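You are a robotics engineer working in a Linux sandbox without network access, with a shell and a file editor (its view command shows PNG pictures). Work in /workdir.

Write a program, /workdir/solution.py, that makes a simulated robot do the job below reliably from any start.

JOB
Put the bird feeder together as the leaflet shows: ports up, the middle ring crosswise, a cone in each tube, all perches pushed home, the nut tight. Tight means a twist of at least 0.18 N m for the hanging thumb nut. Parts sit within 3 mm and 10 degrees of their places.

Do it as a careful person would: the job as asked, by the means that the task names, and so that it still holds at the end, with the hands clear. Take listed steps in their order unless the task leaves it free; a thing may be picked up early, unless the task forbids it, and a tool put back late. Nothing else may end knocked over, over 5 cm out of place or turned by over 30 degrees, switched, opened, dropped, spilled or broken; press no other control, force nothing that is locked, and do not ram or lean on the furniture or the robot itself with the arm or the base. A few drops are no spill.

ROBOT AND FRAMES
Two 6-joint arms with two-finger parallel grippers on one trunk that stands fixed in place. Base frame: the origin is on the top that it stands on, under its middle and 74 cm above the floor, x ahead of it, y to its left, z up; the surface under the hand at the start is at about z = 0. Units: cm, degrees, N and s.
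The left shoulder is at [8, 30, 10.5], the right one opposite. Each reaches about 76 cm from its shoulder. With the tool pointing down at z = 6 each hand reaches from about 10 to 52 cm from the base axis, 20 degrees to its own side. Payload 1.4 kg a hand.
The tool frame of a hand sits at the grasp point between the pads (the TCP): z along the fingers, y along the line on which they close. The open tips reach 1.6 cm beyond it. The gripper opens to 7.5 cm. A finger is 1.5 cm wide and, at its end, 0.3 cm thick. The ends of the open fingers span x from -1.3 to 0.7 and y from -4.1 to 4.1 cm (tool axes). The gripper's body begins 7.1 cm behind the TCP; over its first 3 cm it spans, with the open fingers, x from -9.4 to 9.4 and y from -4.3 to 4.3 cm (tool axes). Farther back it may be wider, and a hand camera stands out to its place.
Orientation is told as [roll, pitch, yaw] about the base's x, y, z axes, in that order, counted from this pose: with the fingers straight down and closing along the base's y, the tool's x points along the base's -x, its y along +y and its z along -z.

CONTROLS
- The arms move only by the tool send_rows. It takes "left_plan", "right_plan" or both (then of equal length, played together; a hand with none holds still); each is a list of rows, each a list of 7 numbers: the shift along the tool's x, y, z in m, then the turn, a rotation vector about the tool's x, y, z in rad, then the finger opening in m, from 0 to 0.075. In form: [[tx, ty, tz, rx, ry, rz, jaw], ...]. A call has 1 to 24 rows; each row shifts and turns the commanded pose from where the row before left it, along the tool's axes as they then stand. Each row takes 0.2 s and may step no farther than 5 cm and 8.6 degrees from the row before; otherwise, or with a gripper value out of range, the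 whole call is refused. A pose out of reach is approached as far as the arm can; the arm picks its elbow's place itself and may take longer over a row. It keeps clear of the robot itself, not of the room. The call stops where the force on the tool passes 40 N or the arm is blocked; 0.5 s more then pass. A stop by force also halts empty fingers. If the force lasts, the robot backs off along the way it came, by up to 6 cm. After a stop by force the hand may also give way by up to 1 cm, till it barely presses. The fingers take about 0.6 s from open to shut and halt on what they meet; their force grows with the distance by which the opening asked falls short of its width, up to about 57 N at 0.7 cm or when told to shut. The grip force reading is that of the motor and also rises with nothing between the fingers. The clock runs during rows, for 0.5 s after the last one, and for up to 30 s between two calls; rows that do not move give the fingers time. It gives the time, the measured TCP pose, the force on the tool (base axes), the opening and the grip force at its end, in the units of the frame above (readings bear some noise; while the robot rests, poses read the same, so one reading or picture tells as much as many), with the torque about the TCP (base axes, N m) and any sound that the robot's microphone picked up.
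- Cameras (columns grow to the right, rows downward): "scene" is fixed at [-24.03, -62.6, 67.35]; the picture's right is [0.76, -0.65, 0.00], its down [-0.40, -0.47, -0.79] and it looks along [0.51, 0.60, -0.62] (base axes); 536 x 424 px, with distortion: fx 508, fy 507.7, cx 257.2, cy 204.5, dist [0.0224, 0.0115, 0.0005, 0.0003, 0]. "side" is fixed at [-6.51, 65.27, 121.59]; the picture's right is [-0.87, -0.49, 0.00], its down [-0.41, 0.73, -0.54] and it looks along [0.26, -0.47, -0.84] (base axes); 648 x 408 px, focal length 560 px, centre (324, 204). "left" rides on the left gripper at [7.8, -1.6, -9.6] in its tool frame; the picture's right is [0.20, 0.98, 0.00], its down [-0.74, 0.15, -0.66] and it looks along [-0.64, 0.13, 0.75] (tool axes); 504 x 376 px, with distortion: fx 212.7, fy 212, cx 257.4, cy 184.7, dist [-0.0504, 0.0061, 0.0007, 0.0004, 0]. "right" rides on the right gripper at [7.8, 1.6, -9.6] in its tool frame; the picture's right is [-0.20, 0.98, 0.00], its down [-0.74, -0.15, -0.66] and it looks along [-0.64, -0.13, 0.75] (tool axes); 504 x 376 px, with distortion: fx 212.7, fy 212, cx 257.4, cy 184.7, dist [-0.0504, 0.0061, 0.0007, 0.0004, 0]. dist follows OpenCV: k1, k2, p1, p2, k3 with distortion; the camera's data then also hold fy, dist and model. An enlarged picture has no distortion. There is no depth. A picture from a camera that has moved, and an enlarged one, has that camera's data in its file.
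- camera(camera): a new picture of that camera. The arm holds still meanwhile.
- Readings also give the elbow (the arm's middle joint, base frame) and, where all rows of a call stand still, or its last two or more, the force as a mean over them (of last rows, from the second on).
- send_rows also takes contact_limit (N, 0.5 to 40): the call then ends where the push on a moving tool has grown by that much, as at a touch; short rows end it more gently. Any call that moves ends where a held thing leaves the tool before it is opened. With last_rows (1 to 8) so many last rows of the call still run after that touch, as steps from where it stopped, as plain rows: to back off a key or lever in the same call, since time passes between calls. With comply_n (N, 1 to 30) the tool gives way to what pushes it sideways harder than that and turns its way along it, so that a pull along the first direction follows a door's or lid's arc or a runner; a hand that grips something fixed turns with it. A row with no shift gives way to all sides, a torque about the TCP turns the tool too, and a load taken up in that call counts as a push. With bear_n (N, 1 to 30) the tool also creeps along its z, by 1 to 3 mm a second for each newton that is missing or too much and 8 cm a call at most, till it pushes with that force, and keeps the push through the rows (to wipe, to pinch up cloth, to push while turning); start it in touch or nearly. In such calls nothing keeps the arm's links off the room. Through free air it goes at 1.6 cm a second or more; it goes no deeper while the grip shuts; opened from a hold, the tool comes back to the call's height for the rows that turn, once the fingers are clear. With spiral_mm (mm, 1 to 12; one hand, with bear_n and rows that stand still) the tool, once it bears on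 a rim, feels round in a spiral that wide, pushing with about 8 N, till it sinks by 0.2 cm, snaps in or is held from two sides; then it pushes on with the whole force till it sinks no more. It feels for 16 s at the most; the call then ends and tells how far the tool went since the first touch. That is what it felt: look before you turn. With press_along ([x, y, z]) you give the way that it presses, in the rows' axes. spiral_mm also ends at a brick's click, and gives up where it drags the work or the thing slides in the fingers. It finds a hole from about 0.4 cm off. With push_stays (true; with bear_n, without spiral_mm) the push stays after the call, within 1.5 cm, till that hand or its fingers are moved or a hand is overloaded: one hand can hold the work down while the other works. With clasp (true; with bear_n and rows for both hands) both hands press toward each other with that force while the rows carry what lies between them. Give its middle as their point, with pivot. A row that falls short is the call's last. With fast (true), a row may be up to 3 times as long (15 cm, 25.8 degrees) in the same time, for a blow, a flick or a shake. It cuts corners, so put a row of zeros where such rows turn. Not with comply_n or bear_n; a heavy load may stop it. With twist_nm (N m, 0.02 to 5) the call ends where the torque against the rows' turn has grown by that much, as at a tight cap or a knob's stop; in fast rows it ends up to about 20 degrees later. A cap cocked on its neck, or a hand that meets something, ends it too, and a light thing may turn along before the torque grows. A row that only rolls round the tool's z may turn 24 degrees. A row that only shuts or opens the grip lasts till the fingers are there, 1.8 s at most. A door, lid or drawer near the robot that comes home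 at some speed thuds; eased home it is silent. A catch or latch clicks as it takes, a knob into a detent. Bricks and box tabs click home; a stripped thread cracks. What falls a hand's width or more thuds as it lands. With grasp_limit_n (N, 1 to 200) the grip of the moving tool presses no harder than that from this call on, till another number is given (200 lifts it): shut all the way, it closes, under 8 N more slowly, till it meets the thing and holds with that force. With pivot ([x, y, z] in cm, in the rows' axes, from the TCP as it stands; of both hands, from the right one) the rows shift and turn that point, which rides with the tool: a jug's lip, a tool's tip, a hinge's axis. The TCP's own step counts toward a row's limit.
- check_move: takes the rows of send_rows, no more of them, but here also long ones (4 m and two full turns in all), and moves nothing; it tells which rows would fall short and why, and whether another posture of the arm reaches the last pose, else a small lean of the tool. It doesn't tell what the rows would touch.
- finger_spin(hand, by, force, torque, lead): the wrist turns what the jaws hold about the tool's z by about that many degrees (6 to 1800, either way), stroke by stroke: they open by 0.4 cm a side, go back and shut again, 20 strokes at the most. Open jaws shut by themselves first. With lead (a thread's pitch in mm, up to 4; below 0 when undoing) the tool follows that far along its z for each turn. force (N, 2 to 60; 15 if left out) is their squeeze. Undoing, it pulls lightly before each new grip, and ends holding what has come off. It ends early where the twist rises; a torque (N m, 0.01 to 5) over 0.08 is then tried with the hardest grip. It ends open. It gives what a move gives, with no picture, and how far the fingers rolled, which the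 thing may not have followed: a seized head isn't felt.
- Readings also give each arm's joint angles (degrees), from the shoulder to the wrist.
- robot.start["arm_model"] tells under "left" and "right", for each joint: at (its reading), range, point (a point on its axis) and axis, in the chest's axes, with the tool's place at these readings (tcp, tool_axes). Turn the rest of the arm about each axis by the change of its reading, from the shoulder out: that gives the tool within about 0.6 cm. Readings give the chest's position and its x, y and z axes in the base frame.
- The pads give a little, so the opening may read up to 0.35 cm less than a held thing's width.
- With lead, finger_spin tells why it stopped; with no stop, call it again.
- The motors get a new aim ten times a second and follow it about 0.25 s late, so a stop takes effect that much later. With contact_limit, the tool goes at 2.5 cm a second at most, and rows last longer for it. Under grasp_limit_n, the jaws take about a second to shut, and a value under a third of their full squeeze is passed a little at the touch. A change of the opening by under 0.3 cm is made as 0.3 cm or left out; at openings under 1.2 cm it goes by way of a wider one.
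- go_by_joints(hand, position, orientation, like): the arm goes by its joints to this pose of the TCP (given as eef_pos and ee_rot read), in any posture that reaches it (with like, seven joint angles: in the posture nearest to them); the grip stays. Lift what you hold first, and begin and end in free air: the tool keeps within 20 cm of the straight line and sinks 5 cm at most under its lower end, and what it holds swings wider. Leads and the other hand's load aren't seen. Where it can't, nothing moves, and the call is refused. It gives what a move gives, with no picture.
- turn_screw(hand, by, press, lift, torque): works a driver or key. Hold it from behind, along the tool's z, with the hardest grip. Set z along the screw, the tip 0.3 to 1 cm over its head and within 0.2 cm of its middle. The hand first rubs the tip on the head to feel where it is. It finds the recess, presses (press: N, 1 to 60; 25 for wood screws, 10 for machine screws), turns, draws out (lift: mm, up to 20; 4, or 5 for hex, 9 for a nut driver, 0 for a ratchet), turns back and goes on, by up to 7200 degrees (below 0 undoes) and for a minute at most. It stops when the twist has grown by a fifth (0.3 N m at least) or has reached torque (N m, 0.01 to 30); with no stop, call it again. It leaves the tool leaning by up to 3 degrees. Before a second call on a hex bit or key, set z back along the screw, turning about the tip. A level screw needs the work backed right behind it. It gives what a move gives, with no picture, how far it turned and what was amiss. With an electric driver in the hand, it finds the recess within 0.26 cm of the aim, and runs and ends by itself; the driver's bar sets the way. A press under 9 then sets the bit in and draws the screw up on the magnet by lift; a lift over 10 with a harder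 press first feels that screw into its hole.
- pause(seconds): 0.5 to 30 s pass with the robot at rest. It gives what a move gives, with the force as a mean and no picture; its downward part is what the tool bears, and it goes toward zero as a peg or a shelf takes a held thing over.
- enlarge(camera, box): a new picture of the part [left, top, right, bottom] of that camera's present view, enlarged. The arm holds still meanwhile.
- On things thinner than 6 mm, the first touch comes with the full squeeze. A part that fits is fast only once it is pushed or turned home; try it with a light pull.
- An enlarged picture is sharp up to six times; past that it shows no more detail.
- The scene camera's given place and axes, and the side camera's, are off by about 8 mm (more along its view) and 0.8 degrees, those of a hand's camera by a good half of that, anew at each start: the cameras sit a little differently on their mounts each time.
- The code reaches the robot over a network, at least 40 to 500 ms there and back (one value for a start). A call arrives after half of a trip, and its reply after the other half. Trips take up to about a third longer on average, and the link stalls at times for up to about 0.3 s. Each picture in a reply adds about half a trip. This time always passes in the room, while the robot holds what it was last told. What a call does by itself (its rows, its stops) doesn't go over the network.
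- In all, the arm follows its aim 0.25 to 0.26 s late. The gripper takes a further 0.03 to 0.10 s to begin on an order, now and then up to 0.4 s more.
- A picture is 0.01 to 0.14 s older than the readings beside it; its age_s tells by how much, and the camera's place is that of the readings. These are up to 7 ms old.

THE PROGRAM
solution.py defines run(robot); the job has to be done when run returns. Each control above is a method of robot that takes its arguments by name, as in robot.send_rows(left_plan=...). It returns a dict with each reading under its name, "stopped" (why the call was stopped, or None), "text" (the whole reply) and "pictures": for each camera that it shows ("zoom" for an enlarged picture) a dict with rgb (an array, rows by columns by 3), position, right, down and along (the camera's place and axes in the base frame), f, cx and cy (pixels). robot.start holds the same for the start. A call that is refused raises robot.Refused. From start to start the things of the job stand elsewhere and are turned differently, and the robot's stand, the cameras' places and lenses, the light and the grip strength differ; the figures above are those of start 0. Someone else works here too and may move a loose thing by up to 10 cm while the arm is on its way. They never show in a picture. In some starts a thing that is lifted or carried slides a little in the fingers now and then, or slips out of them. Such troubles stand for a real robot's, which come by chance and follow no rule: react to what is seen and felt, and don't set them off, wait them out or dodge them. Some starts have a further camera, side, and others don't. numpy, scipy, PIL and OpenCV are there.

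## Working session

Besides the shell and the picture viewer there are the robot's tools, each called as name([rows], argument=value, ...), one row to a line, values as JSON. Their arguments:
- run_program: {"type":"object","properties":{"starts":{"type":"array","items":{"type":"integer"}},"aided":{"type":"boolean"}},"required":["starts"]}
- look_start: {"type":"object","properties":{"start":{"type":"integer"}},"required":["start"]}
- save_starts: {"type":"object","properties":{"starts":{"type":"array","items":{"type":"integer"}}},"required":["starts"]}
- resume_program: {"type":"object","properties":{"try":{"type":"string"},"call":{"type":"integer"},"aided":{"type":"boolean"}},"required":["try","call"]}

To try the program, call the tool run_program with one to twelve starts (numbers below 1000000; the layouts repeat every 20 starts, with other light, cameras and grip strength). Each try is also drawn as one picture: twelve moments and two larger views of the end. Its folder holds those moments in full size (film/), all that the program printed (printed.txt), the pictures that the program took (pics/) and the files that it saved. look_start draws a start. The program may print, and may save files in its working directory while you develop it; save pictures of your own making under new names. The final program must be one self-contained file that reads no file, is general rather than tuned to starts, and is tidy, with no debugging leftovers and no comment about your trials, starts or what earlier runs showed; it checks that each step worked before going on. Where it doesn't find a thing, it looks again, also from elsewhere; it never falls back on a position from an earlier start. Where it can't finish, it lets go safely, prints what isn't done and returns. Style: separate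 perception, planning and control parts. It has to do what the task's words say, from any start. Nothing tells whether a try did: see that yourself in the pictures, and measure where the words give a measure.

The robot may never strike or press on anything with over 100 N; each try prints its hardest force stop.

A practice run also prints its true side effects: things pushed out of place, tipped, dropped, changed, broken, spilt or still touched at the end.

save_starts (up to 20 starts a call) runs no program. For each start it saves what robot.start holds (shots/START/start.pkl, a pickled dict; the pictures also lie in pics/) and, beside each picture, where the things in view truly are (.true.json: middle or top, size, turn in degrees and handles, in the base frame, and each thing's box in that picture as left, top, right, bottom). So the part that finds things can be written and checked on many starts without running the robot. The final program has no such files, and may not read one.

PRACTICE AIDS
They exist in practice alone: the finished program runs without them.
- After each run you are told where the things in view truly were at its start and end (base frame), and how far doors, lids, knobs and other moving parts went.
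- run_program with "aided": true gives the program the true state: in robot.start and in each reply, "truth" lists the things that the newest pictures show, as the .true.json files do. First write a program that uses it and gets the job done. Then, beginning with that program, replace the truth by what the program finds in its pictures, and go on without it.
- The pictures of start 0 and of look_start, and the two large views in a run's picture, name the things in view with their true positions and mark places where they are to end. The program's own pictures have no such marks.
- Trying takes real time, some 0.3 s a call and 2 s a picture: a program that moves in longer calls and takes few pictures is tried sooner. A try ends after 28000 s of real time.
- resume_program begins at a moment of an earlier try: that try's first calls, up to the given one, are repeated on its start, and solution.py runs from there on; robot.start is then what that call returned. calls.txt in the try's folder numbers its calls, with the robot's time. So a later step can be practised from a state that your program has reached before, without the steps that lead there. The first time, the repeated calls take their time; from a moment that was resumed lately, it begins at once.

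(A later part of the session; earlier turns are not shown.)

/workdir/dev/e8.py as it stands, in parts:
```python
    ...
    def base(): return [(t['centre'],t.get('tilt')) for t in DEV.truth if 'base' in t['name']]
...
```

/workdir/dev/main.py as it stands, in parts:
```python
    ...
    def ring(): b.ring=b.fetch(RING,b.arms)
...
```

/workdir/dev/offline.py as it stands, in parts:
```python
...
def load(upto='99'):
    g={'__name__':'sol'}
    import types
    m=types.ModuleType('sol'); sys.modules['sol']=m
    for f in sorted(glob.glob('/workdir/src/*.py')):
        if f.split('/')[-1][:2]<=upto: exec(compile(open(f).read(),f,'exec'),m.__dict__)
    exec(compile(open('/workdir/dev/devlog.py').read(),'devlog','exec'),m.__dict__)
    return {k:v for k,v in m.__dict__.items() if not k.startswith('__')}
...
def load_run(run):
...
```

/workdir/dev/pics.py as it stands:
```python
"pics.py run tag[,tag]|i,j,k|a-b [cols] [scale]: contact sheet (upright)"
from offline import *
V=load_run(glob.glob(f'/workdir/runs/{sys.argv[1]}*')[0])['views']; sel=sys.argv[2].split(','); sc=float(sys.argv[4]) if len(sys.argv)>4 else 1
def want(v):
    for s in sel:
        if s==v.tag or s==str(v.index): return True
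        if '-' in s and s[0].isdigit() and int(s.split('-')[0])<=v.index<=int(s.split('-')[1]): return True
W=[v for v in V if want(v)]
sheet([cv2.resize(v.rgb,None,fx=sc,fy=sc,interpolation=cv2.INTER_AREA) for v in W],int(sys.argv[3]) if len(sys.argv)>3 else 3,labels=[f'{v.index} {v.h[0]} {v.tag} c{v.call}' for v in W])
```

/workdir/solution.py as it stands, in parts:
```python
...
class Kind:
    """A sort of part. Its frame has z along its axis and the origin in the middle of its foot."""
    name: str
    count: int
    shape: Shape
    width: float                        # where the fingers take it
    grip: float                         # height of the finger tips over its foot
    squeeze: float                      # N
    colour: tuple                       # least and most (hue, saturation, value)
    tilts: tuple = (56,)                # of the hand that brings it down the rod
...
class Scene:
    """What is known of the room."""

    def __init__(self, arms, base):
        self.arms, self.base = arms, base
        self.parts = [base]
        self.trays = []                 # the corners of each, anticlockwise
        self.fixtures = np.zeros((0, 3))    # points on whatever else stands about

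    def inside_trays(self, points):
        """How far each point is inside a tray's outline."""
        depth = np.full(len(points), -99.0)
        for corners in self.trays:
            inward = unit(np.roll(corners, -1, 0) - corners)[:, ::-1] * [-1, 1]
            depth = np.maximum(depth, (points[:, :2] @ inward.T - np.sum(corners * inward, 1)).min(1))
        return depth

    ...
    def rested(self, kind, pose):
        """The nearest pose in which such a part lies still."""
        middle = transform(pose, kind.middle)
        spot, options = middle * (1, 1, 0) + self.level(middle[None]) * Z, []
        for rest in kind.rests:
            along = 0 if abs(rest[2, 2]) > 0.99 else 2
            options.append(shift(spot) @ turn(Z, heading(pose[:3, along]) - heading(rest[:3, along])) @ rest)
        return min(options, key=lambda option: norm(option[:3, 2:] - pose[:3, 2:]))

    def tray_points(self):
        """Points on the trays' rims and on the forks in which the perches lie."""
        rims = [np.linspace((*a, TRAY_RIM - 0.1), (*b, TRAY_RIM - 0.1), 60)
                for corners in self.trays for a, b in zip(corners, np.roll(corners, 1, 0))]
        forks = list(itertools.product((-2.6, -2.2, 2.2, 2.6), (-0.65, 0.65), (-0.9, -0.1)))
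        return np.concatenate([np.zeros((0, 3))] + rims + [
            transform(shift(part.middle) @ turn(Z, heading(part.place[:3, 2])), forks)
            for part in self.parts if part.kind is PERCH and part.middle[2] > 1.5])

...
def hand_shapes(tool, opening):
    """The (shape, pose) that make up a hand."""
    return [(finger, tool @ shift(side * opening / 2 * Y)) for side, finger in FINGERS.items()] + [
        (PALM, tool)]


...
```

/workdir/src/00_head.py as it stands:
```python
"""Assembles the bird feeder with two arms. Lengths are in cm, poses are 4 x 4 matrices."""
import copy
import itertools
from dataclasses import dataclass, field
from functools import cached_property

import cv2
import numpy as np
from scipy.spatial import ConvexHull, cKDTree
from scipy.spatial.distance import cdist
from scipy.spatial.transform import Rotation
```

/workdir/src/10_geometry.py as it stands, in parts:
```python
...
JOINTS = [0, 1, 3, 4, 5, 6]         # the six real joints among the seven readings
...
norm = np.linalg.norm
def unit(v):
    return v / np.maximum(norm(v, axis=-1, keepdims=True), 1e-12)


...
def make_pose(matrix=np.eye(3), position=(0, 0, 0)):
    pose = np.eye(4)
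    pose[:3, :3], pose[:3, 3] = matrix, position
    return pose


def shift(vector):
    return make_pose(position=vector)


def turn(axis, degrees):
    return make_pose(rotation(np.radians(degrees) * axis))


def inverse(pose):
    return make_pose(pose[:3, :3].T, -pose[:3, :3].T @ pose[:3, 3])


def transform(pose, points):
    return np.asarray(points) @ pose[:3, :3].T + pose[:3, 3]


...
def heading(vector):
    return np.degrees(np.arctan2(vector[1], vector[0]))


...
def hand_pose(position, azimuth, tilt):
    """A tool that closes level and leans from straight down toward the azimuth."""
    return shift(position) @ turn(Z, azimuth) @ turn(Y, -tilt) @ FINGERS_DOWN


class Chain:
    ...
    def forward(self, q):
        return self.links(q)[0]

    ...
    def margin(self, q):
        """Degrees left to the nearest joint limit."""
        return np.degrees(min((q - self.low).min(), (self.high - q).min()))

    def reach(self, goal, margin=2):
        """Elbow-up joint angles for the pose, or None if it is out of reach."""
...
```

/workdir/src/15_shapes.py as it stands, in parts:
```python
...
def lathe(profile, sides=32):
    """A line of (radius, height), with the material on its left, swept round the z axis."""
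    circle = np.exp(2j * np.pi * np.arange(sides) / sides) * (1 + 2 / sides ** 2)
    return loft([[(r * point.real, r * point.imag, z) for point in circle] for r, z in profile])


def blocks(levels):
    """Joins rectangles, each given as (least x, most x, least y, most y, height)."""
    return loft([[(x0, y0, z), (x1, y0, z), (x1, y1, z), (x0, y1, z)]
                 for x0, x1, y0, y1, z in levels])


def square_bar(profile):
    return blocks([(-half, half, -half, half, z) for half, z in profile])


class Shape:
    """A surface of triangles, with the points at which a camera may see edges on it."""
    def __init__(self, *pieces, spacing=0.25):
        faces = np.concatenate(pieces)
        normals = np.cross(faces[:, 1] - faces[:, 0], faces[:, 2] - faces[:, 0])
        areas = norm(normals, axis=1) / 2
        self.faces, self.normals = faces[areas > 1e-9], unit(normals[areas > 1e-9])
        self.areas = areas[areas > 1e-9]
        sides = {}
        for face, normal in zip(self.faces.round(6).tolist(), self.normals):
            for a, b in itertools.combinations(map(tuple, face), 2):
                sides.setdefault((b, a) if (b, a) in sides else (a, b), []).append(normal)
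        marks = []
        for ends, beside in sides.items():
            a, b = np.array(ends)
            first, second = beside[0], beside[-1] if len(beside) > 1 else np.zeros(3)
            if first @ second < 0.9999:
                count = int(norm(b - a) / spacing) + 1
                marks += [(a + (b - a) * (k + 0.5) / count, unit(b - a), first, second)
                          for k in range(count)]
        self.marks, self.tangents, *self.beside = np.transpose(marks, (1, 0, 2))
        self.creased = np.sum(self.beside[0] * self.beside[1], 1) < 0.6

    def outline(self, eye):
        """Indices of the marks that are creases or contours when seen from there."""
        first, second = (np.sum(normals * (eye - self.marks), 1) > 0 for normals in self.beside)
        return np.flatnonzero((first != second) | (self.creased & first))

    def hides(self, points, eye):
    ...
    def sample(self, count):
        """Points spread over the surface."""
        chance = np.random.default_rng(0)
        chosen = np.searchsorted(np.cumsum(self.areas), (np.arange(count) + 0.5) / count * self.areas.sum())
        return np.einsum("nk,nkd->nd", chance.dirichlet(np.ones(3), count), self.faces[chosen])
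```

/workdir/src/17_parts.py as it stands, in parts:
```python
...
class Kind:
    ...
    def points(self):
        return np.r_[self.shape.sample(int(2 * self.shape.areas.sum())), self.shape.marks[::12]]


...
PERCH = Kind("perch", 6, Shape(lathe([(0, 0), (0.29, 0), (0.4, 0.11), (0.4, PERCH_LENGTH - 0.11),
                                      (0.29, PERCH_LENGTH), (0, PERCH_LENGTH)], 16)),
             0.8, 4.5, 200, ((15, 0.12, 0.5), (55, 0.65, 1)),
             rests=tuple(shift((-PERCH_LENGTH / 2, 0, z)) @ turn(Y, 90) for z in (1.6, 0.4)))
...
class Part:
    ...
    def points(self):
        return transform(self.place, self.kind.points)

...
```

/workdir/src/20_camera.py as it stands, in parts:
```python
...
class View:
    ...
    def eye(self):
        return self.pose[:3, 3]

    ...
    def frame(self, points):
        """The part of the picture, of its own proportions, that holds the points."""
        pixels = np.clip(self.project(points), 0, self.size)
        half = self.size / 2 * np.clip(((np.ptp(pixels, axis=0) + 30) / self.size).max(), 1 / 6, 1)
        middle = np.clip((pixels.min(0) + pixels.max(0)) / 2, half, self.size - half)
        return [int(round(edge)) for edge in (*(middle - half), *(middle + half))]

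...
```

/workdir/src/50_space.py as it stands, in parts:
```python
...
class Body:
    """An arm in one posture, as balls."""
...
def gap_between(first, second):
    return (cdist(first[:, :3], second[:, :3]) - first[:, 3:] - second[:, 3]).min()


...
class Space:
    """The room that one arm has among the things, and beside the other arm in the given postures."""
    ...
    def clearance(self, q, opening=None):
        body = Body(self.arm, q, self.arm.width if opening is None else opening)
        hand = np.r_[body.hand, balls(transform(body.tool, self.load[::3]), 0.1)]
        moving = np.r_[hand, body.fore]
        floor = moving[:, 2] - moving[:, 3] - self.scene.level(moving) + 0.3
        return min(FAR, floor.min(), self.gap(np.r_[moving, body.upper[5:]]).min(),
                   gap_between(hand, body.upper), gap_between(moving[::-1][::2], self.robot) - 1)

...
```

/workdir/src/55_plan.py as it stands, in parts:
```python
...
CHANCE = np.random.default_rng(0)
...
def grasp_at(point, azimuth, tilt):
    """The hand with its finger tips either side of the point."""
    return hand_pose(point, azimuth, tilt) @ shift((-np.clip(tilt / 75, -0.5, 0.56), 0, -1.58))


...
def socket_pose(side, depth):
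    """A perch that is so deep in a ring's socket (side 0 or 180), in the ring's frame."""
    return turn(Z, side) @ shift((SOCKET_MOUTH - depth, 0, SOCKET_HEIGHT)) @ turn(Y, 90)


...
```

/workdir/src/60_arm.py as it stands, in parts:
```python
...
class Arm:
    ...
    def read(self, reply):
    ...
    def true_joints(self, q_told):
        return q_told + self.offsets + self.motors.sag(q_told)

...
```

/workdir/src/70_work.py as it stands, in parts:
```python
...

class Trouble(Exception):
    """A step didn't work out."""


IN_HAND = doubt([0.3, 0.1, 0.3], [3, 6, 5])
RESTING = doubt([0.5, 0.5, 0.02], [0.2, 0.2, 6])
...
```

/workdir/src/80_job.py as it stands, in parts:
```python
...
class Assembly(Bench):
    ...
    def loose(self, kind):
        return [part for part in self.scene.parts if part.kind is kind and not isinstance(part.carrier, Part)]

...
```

View /workdir/dev/m.png

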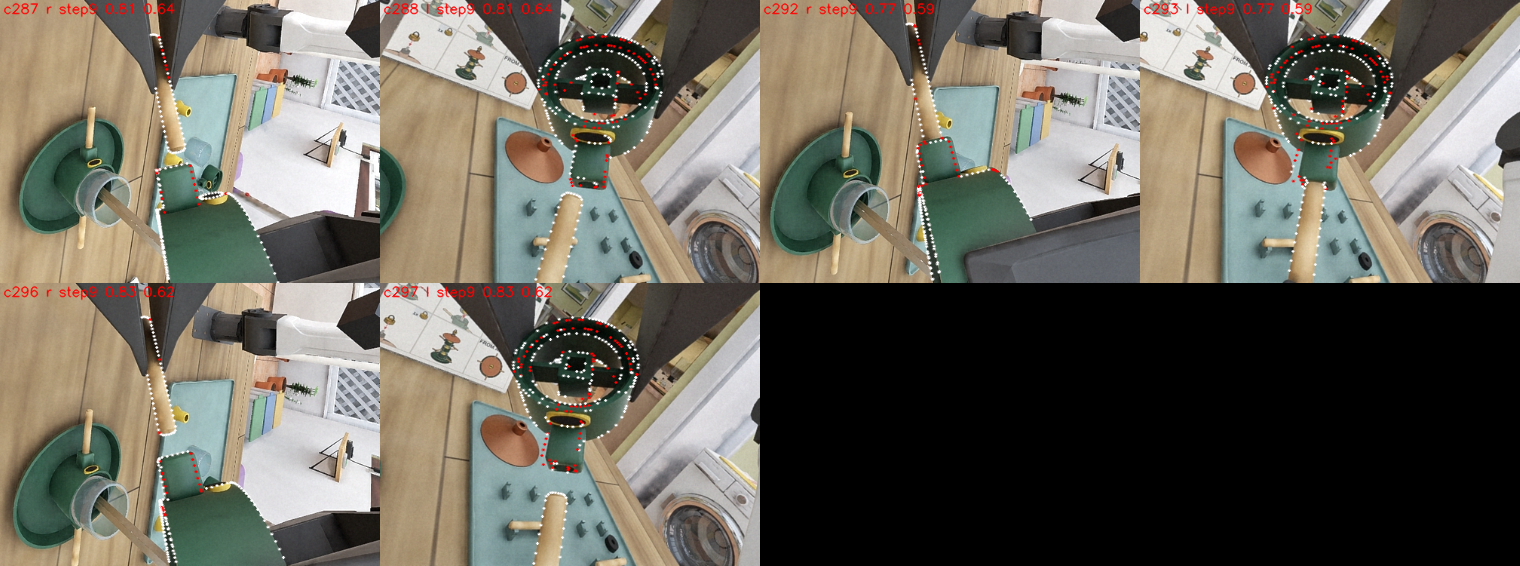

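```bash
cd /workdir
cat >> dev/offline.py <<'E'
def load_check(run,call):
    import io,zlib,base64
    L=pickle.load(open(glob.glob(f'/workdir/runs/{run}*')[0]+'/log.pkl','rb')); G=sys.modules['sol'].__dict__
    class U(pickle.Unpickler):
        def persistent_load(u,k): return None if k=='robot' else G[k]
    return U(io.BytesIO(zlib.decompress(base64.b64decode(L['checks'][call][1])))).load()
E
cat > dev/t23.py <<'E'
from offline import *
L=load_run('017'); b=load_check('017',192); l,r=b.arms
for m in L['moves']:
    if 193<=m['call']<=197:
        q=l.true_joints(np.radians(m['d']['left_joint angles'])[JOINTS]); q2=r.true_joints(np.radians(m['d']['right_joint angles'])[JOINTS])
        A,B=Body(l,q,4).all,Body(r,q2,7.5).all
        D=cdist(A[:,:3],B[:,:3])-A[:,3:]-B[:,3]; i,j=np.unravel_index(D.argmin(),D.shape)
        print(m['call'],D.min().round(2),A[i],transform(inverse(l.chain.forward(q)),A[i,:3]),B[j],transform(inverse(r.chain.forward(q2)),B[j,:3]), m['d']['left_eef_pos'],m['d']['right_eef_pos'], l.chain.forward(q)[:3,3], r.chain.forward(q2)[:3,3])
print(np.degrees(l.chain.low),np.degrees(l.chain.high)); print(l.chain.points, l.chain.tool)
E
cd dev; python3 t23.py
```

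```text
193 1.2 [27.41  7.51 22.46  4.4 ] [ -6.25  -5.64 -16.62] [25.78  2.87 19.48  0.15] [-9.5   6.14 -6.08] [32.72, 16.31, 8.37] [27.25, -4.49, 7.96] [33.19 17.62  7.91] [26.08 -3.18  8.16]
195 0.52 [27.24  6.97 22.08  4.4 ] [ -5.88  -5.74 -16.62] [25.78  2.87 19.48  0.15] [-9.5   6.14 -6.08] [32.44, 16.15, 8.28] [27.26, -4.49, 7.97] [32.95 17.44  7.88] [26.08 -3.18  8.16]
196 -0.34 [27.52  6.95 19.97  4.4 ] [ -5.87  -5.75 -16.62] [26.38  2.97 19.14  0.15] [-9.5   6.14 -5.36] [32.61, 16.17, 6.2] [27.26, -4.48, 7.95] [33.11 17.5   5.8 ] [26.09 -3.13  8.21]
197 -0.31 [27.49  6.97 19.97  4.4 ] [ -5.86  -5.75 -16.62] [26.39  2.96 19.15  0.15] [-9.5   6.14 -5.36] [32.64, 16.17, 6.16] [27.26, -4.48, 7.96] [33.14 17.47  5.77] [26.11 -3.15  8.23]
[-148.75  -87.79    1.74  -86.14    2.08 -113.2 ] [172.25 118.21 174.74  89.86 178.08 122.8 ]
[[ 6.69 30.66  6.13]
 [ 8.64 30.65 10.24]
 [ 8.32 30.6  36.64]
 [32.75 30.59 42.93]
 [36.79 30.6  35.57]
 [32.88 30.61 32.  ]] [[-1.   -0.    0.01 28.63]
 [-0.    1.    0.   30.64]
 [-0.01  0.   -1.   18.85]
 [ 0.    0.    0.    1.  ]]
```

```bash
cd /workdir; cat > dev/t24.py <<'E'
from offline import *
b=load_check('017',268); l,r=b.arms; scene=b.scene; ring=b.ring
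perch=b.loose(PERCH)[0]; rest=perch.pose
def climb(merit,draw,scales,starts=1500,keep=4,steps=150):
    best=sorted(((merit(x),x) for x in (draw() for _ in range(starts))),key=lambda o:-o[0])[:keep]
    out=[]
    for m,x in best:
        for size in np.geomspace(1,.15,steps):
            y=x+CHANCE.normal(size=len(x))*scales*size; n=merit(y,m)
            if n>m: m,x=n,y
        out.append((m,x))
    return sorted(out,key=lambda o:-o[0])
def meet(side):
    holder,pusher=l,r
    spaces=[Space(arm,scene,without=[arm.partner],partner=[]) for arm in (holder,pusher)]
    mouth=socket_pose(side,0)
    across = heading((inverse(ring.pose @ mouth))[:3, 1]) - heading(inverse(perch.pose)[:3, 2])
    def poses(x):
        held=hand_pose(x[:3],heading(x[:3]-holder.chain.points[0])+x[3],x[4])@turn(Z,x[5])
        seat=mouth@turn(Z,across+x[6])
        return held,held@ring.pose@seat@shift(-1.5*Z)@inverse(perch.pose)
    def merit(x,floor=-9,show=False):
        tools=poses(x); qs=[a.chain.reach(t,-30) for a,t in zip((holder,pusher),tools)]
        if any(q is None for q in qs): return -9
        ms=[min(a.chain.margin(q),np.degrees(q[2])-20) for a,q in zip((holder,pusher),qs)]
        m=min(min(ms)/30,1)-.01*x[2]-.5*np.sin(np.radians(x[6]))**2
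        if m<floor or min(ms)<0: return m-2
        gap=gap_between(Body(pusher,qs[1],.8).all,Body(holder,qs[0],5.7).all)
        cl=[s.clearance(q) for s,q in zip(spaces,qs)]
        if show: print('   x',x.round(),'margins',np.round(ms),'gap %.1f'%gap,np.round(cl,1),'z',tools[0][:3,2],tools[1][:3,2],'axis',tools[1][:3,0])
        return m-max(0,1-gap/2)-max(0,1-min(cl)/5)
    out=climb(merit,lambda:CHANCE.uniform((15,-22,6,-70,0,-150,0),(45,22,35,70,90,150,360)),np.array([2,2,2,7,7,7,7.]))
    print(' side',side,[round(o[0],2) for o in out])
    for o in out[:2]: merit(o[1],show=True)
r.width=.8
for tilt in (-20,0,25):
    tool=grasp_at(transform(rest,PERCH.middle)+.5*rest[:3,2]-.6*Z,heading(rest[:3,2]),tilt)
    perch.pose,perch.carrier=inverse(tool)@rest,r
    for rt in (0,):
        ring.pose=inverse(grasp_at(.5*Z,0,rt)); print('perch tilt',tilt,'ring tilt',rt)
        for side in (0,180):
            t=time.time(); meet(side)
print(time.time()-t)
E
cd dev; python3 t24.py
```

```text
perch tilt -20 ring tilt 0
 side 0 [np.float64(0.91), np.float64(0.89), np.float64(0.86), np.float64(0.83)]
   x [ 27. -18.   9.  -7.  33. -27. 358.] margins [46. 31.] gap 2.2 [5. 5.] z [ 0.14 -0.52 -0.84] [ 0.5   0.75 -0.43] axis [-0.86  0.37 -0.36]
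   x [ 20.   1.  11.  18.  57. -11.   2.] margins [32. 30.] gap 2.5 [5. 5.] z [ 0.56 -0.62 -0.55] [ 0.43  0.8  -0.41] axis [-0.69  0.   -0.72]
 side 180 [np.float64(0.69), np.float64(0.68), np.float64(0.49), np.float64(0.48)]
   x [ 20. -12.  24.   7.  36. -54.   9.] margins [29. 28.] gap 5.6 [5. 5.] z [ 0.24 -0.53 -0.81] [ 0.59  0.68 -0.43] axis [ 0.78 -0.35  0.52]
   x [  30.   15.   11.  -70.   49. -106.  359.] margins [24. 25.] gap 5.6 [5.  4.9] z [-0.19 -0.73 -0.66] [ 0.23  0.63 -0.74] axis [ 0.95 -0.29  0.04]
perch tilt 0 ring tilt 0
 side 0 [np.float64(0.84), np.float64(0.84), np.float64(0.79), np.float64(0.74)]
   x [ 36. -21.  15.   4.  53. -10.   6.] margins [46. 31.] gap 2.0 [5. 5.] z [ 0.45 -0.66 -0.59] [ 0.71  0.7  -0.09] axis [-0.48  0.38 -0.79]
   x [45.  6. 16. 23. 45.  6.  5.] margins [55. 33.] gap 2.0 [5. 5.] z [ 0.7  -0.12 -0.7 ] [0.18 0.98 0.14] axis [-0.67  0.22 -0.71]
 side 180 [np.float64(0.67), np.float64(0.59), np.float64(0.57), np.float64(0.51)]
   x [ 23.  22.  10. -52.  13. -93.  -7.] margins [24. 23.] gap 5.0 [5. 5.] z [ 0.03 -0.22 -0.97] [-0.2   0.97 -0.1 ] axis [ 0.98  0.2  -0.01]
   x [ 34.  17.  11. -47.  10. -49.   8.] margins [21. 22.] gap 5.0 [5. 5.] z [ 0.05 -0.17 -0.98] [ 0.43  0.86 -0.26] axis [ 0.9  -0.42  0.11]
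perch tilt 25 ring tilt 0
 side 0 [np.float64(0.77), np.float64(0.75), np.float64(0.69), np.float64(0.69)]
   x [ 51.  -5.  12. -37.  84. -33.  29.] margins [36. 48.] gap 2.0 [5. 5.] z [ 0.23 -0.97 -0.1 ] [ 0.77  0.64 -0.03] axis [-0.24  0.25 -0.94]
   x [ 43.   3.  13. -29.  75. -80.  29.] margins [42. 46.] gap 2.0 [5. 5.] z [ 0.39 -0.88 -0.26] [ 0.27  0.78 -0.57] axis [-0.89 -0.03 -0.45]
 side 180 [np.float64(0.85), np.float64(0.76), np.float64(0.72), np.float64(0.56)]
   x [ 17. -13.  15. -26.  43. -74.   7.] margins [54. 30.] gap 2.6 [5. 5.] z [-0.16 -0.66 -0.73] [ 0.    0.66 -0.75] axis [ 0.98 -0.16 -0.14]
   x [ 19.  -6.  16. -27.  63.  67. 198.] margins [30. 46.] gap 2.5 [5.  4.9] z [-0.12 -0.88 -0.46] [ 0.15  0.68 -0.72] axis [-0.96  0.26  0.05]
3.7624995708465576
```

```bash
cd /workdir; cp -r src dev/src_v1; python3 - <<'E'
import re
def sub(path,a,b,n=1):
    s=open(path).read(); assert a in s,(path,a); open(path,'w').write(s.replace(a,b,n))
def between(path,a,b,new):
    s=open(path).read(); i=s.index(a); j=s.index(b,i) if b else len(s); open(path,'w').write(s[:i]+new+s[j:])
open('dev/ed.py','w').write('''def sub(path,a,b,n=1):
    import glob; path=glob.glob('/workdir/src/'+path+'*')[0] if '/' not in path else path
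    s=open(path).read(); assert a in s,(path,a); open(path,'w').write(s.replace(a,b,n))
def between(path,a,b,new):
    import glob; path=glob.glob('/workdir/src/'+path+'*')[0] if '/' not in path else path
    s=open(path).read(); i=s.index(a); j=s.index(b,i) if b else len(s); open(path,'w').write(s[:i]+new+s[j:])
''')
sub('src/00_head.py','from dataclasses import dataclass, field','from dataclasses import dataclass, field, replace')
open('src/00_head.py','a').write('''
class Trouble(Exception):
    """A step didn't work out."""

''')
sub('src/15_shapes.py','''    def outline(self, eye):''','''    def joined(self, other, pose=np.eye(4)):
        """This shape together with another that stands in that pose."""
        whole, turned = copy.copy(self), make_pose(pose[:3, :3])
        for name, change in (("faces", pose), ("marks", pose), ("normals", turned), ("tangents", turned),
                             ("beside", turned)):
            setattr(whole, name, np.r_[getattr(self, name), transform(change, getattr(other, name))])
        whole.areas = np.r_[self.areas, other.areas]
        return whole

    def outline(self, eye):''')
sub('src/15_shapes.py','''        self.marks, self.tangents, *self.beside = np.transpose(marks, (1, 0, 2))
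        self.creased = np.sum(self.beside[0] * self.beside[1], 1) < 0.6
''','''        marks = np.array(marks)
        self.marks, self.tangents, self.beside = marks[:, 0], marks[:, 1], marks[:, 2:]
''')
sub('src/15_shapes.py','''        first, second = (np.sum(normals * (eye - self.marks), 1) > 0 for normals in self.beside)
        return np.flatnonzero((first != second) | (self.creased & first))
''','''        first, second = np.einsum("nkd,nd->kn", self.beside, eye - self.marks) > 0
        creased = np.sum(self.beside[:, 0] * self.beside[:, 1], 1) < 0.6
        return np.flatnonzero((first != second) | (creased & first))
''')
E
cat > src/17_parts.py <<'E'

# ======================================================================================
# The parts of the kit and the hand
# ======================================================================================

SOCKET_HEIGHT, SOCKET_MOUTH, SOCKET_DEPTH = 0.93, 4.3, 1.45
PERCH_LENGTH = 6.4
ROD_TOP, BOSS_TOP, DISH_RADIUS = 24.7, 2.0, 7.08
RECESS = 0.6                            # how deep a tube sits in a ring
TRAY_FLOOR, TRAY_RIM = 0.4, 1.0
OPEN = 7.5


@dataclass(eq=False)
class Kind:
    """A sort of part. Its frame has z along its axis and the origin in the middle of its foot."""
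    name: str
    shape: Shape
    colour: tuple                       # least and most (hue, saturation, value)
    proof: float                        # the share of its edges that has to show for it to be there
    width: float = 0.0                  # where the fingers take it
    grip: float = 0.0                   # height of the finger tips over its foot
    squeeze: float = 25                 # N
    tilts: tuple = (56,)                # of the hand that brings it down the rod
    bore: float = 0.0                   # height over its foot at which its hole begins
    period: int = 1                     # turned by so many degrees about its axis, it looks the same
    rests: tuple = (np.eye(4),)         # the ways in which it may lie on a level, the usual one first

    @property
    def height(self):
        return self.shape.faces[..., 2].max()

    @property
    def radius(self):
        return self.shape.faces[..., 1].max()

    @property
    def middle(self):
        return self.height / 2 * Z

    @property
    def span(self):
        return max(self.radius, self.height / 2)

    @cached_property
    def points(self):
        return np.r_[self.shape.sample(int(2 * self.shape.areas.sum())), self.shape.marks[::12]]

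    def joined(self, other, pose, **changes):
        """What it becomes with another part fitted in that pose."""
        return replace(self, shape=self.shape.joined(other.shape, pose), **changes)


def ring_shape():
    ring = Shape(lathe([(2.64, 0), (2.85, 0), (2.85, 3), (2.64, 3), (2.64, 2.4), (2.2, 2.4),
                        (2.2, 0.6), (2.64, 0.6), (2.64, 0)]),
                 square_bar([(0.44, 0.6), (0.79, 0.6), (0.79, 2.4), (0.44, 2.4), (0.44, 0.6)]))
    side = Shape(square_bar([(0.67, 2.7), (0.67, 4.27), (0, 4.27)]) - SOCKET_HEIGHT * X, spacing=0.06)
    side = side.joined(Shape(lathe([(0.42, 4.28), (0, 4.28)], 20) - SOCKET_HEIGHT * X,
                             lathe([(1, 2.92), (0, 2.92)], 20) * [0.47, 0.77, 1] - 2.27 * X))
    return ring.joined(side, turn(Y, 90)).joined(side, turn(Z, 180) @ turn(Y, 90))


def socket_pose(side, depth):
    """A perch that is so deep in a ring's socket (side 0 or 180), in the ring's frame."""
    return turn(Z, side) @ shift((SOCKET_MOUTH - depth, 0, SOCKET_HEIGHT)) @ turn(Y, 90)


GREEN = (115, 0.26, 0.05), (179, 1, 0.62)
BASE = Kind("base", Shape(
    lathe([(0, 0), (6.5, 0), (DISH_RADIUS, 1.6), (6.77, 1.6), (6.27, 0.4), (2.84, 0.4),
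           (2.84, BOSS_TOP), (2.5, BOSS_TOP), (2.5, 2.47), (0, 2.47)], 40),
    square_bar([(0.38, 2.47), (0.38, 20.93), (0.2, 21.72)]),
    lathe([(0.29, 20.93), (0.29, 24.56), (0.18, ROD_TOP), (0, ROD_TOP)], 16), spacing=0.2),
    GREEN, 0.3, period=90)
PERCH = Kind("perch", Shape(lathe([(0, 0), (0.29, 0), (0.4, 0.11), (0.4, PERCH_LENGTH - 0.11),
                                   (0.29, PERCH_LENGTH), (0, PERCH_LENGTH)], 16)),
             ((15, 0.12, 0.5), (55, 0.65, 1)), 0.5, width=0.8, squeeze=200,
             rests=tuple(shift((-PERCH_LENGTH / 2, 0, z)) @ turn(Y, 90) for z in (1.6, 0.4)))
RING = Kind("ring", ring_shape(), GREEN, 0.33, width=5.7, grip=1.55, bore=RECESS, period=180)
HALF_RING = RING.joined(PERCH, socket_pose(180, SOCKET_DEPTH), period=360)
FULL_RING = HALF_RING.joined(PERCH, socket_pose(0, SOCKET_DEPTH), period=180)
RINGS = (RING, HALF_RING, FULL_RING)    # with no perch, with one, with both
CONE = Kind("cone", Shape(lathe([(0.61, 0), (1.5, 0), (1.5, 0.22), (0.94, 1.1), (0.94, 2.6),
                                 (0.61, 2.6), (0.61, 0)])),
            ((42, 0.5, 0.45), (66, 1, 1)), 0.45, width=1.9, grip=1.55, squeeze=20)
TUBE = Kind("tube", Shape(lathe([(2.22, 0), (2.49, 0), (2.49, 3.8), (2.22, 3.8), (2.22, 0)])),
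            ((0, 0, 0), (360, 1, 1)), 0.25, width=5.0, grip=1.9, squeeze=15)
ROOF = Kind("roof", Shape(lathe([(0.6, 1.9), (6.26, 0), (6.26, 0.12), (1.2, 1.92), (1.2, 3.5),
                                 (0.6, 3.5), (0.6, 1.9)], 40), spacing=0.4),
            ((3, 0.38, 0.2), (27, 1, 1)), 0.45, width=2.4, grip=2.2, squeeze=30, tilts=(40, 47, 54), bore=1.9)
WASHER = Kind("washer", Shape(lathe([(0.35, 0), (1.1, 0), (1.1, 0.8), (0.35, 0.8), (0.35, 0)]), spacing=0.12),
              ((0, 0, 0), (360, 0.4, 0.33)), 0.4, width=2.2, grip=0.15, squeeze=15, tilts=(38, 45))
NUT = Kind("nut", Shape(lathe([(0.33, 0), (0.62, 0), (0.62, 0.4), (1.31, 0.4), (1.31, 1.6),
                               (0.33, 1.6), (0.33, 0)]), spacing=0.15),
           ((33, 0.45, 0.15), (85, 1, 1)), 0.3, width=2.7, grip=0.55, tilts=(38, 45))

# All loose parts, the plainest to see first.
KIT = [ROOF] + 3 * [RING] + 3 * [CONE] + 6 * [PERCH] + [NUT, WASHER] + 3 * [TUBE]

# The leaflet: what goes on the rod, the height of its foot there, and how it is turned.
LEAFLET = [step for tier in range(3) for step in ((FULL_RING, 2.0 + 5.6 * tier, 90 * tier),
                                                  (CONE, 4.4 + 5.6 * tier, 0),
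                                                  (TUBE, 4.4 + 5.6 * tier, 0))]
LEAFLET += [(ROOF, 18.1, 0), (WASHER, 21.6, 0), (NUT, 22.4, 0)]


@dataclass(eq=False)
class Part:
    kind: Kind
    pose: np.ndarray                    # in the room, or in the hand that carries it
    carrier: object = None

    @property
    def place(self):
        return self.pose if self.carrier is None else self.carrier.place @ self.pose

    @place.setter
    def place(self, place):
        self.pose = place if self.carrier is None else inverse(self.carrier.place) @ place

    @property
    def middle(self):
        return transform(self.place, self.kind.middle)

    @property
    def points(self):
        return transform(self.place, self.kind.points)

    def surroundings(self, margin):
        """Points that lie about so far round its body."""
        points = self.kind.points - self.kind.middle
        points = points[norm(points[:, :2], axis=1) < self.kind.radius + 2]
        return transform(self.place, self.kind.middle + points + margin * unit(points))


class Scene:
    """What is known of the room."""

    def __init__(self, arms, base):
        self.arms, self.base = arms, base
        self.parts = [base]
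        self.trays = []                 # the corners of each, anticlockwise
        self.fixtures = np.zeros((0, 3))    # points on whatever else stands about

    def held_by(self, arm):
        return next((part for part in self.parts if part.carrier is arm), None)

    def inside_trays(self, points):
        """How far each point is inside a tray's outline."""
        depth = np.full(len(points), -99.0)
        for corners in self.trays:
            inward = unit(np.roll(corners, -1, 0) - corners)[:, ::-1] * [-1, 1]
            depth = np.maximum(depth, (points[:, :2] @ inward.T - np.sum(corners * inward, 1)).min(1))
        return depth

    def level(self, points):
        return TRAY_FLOOR * (self.inside_trays(points) > 0)

    def rested(self, kind, pose):
        """The nearest pose in which such a part lies still."""
        middle = transform(pose, kind.middle)
        spot, options = middle * (1, 1, 0) + self.level(middle[None]) * Z, []
        for rest in kind.rests:
            along = 0 if abs(rest[2, 2]) > 0.99 else 2
            options.append(shift(spot) @ turn(Z, heading(pose[:3, along]) - heading(rest[:3, along])) @ rest)
        return min(options, key=lambda option: norm(option[:3, 2:] - pose[:3, 2:]))

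    def tray_points(self):
        """Points on the trays' rims and on the forks in which the perches lie."""
        rims = [np.linspace((*a, TRAY_RIM - 0.1), (*b, TRAY_RIM - 0.1), 60)
                for corners in self.trays for a, b in zip(corners, np.roll(corners, 1, 0))]
        forks = list(itertools.product((-2.6, -2.2, 2.2, 2.6), (-0.65, 0.65), (-0.9, -0.1)))
        return np.concatenate([np.zeros((0, 3))] + rims + [
            transform(shift(part.middle) @ turn(Z, heading(part.place[:3, 2])), forks)
            for part in self.parts if part.kind is PERCH and part.middle[2] > 1.5])

    def vacant(self, point, room):
        """Whether the point is that far from all known parts."""
        for part in self.parts:
            x, y, z = transform(inverse(part.place), point) - part.kind.middle
            outside = max(np.hypot(x, y) - part.kind.radius, abs(z) - part.kind.height / 2)
            if min(outside, norm(part.points - point, axis=1).min() - 0.5) < room:
                return False
        return True


FINGER = blocks([(-9.5, 0.6, 0.53, 2.39, -6.15), (-9.5, 0.6, 0.45, 2.39, -5.0),
                 (-5.25, 0.6, 0.33, 1.66, -3.15), (-3.15, 0.58, 0.18, 0.8, -1.0),
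                 (-0.68, 0.56, 0.0, 0.34, 1.58)])
FINGERS = {1: Shape(FINGER, spacing=0.15), -1: Shape(FINGER[:, ::-1] * [1, -1, 1], spacing=0.15)}
FINGER_TIPS = 1.3 * Z
PALM = Shape(blocks([(-4.4, -4.4, 0, 0, -20), (-7.3, -1.5, -2.9, 2.9, -20), (-9.4, 0.7, -4.3, 4.3, -9),
                     (-9.4, 0.7, -4.3, 4.3, -6.2), (-4.4, -4.4, 0, 0, -6.2)]))


def hand_shapes(tool, opening):
    """The (shape, pose) that make up a hand."""
    return [(finger, tool @ shift(side * opening / 2 * Y)) for side, finger in FINGERS.items()] + [
        (PALM, tool)]

E
cd dev; python3 pics.py 008 nut,washer,tip 4 0.75
```

```text
(no output)
```

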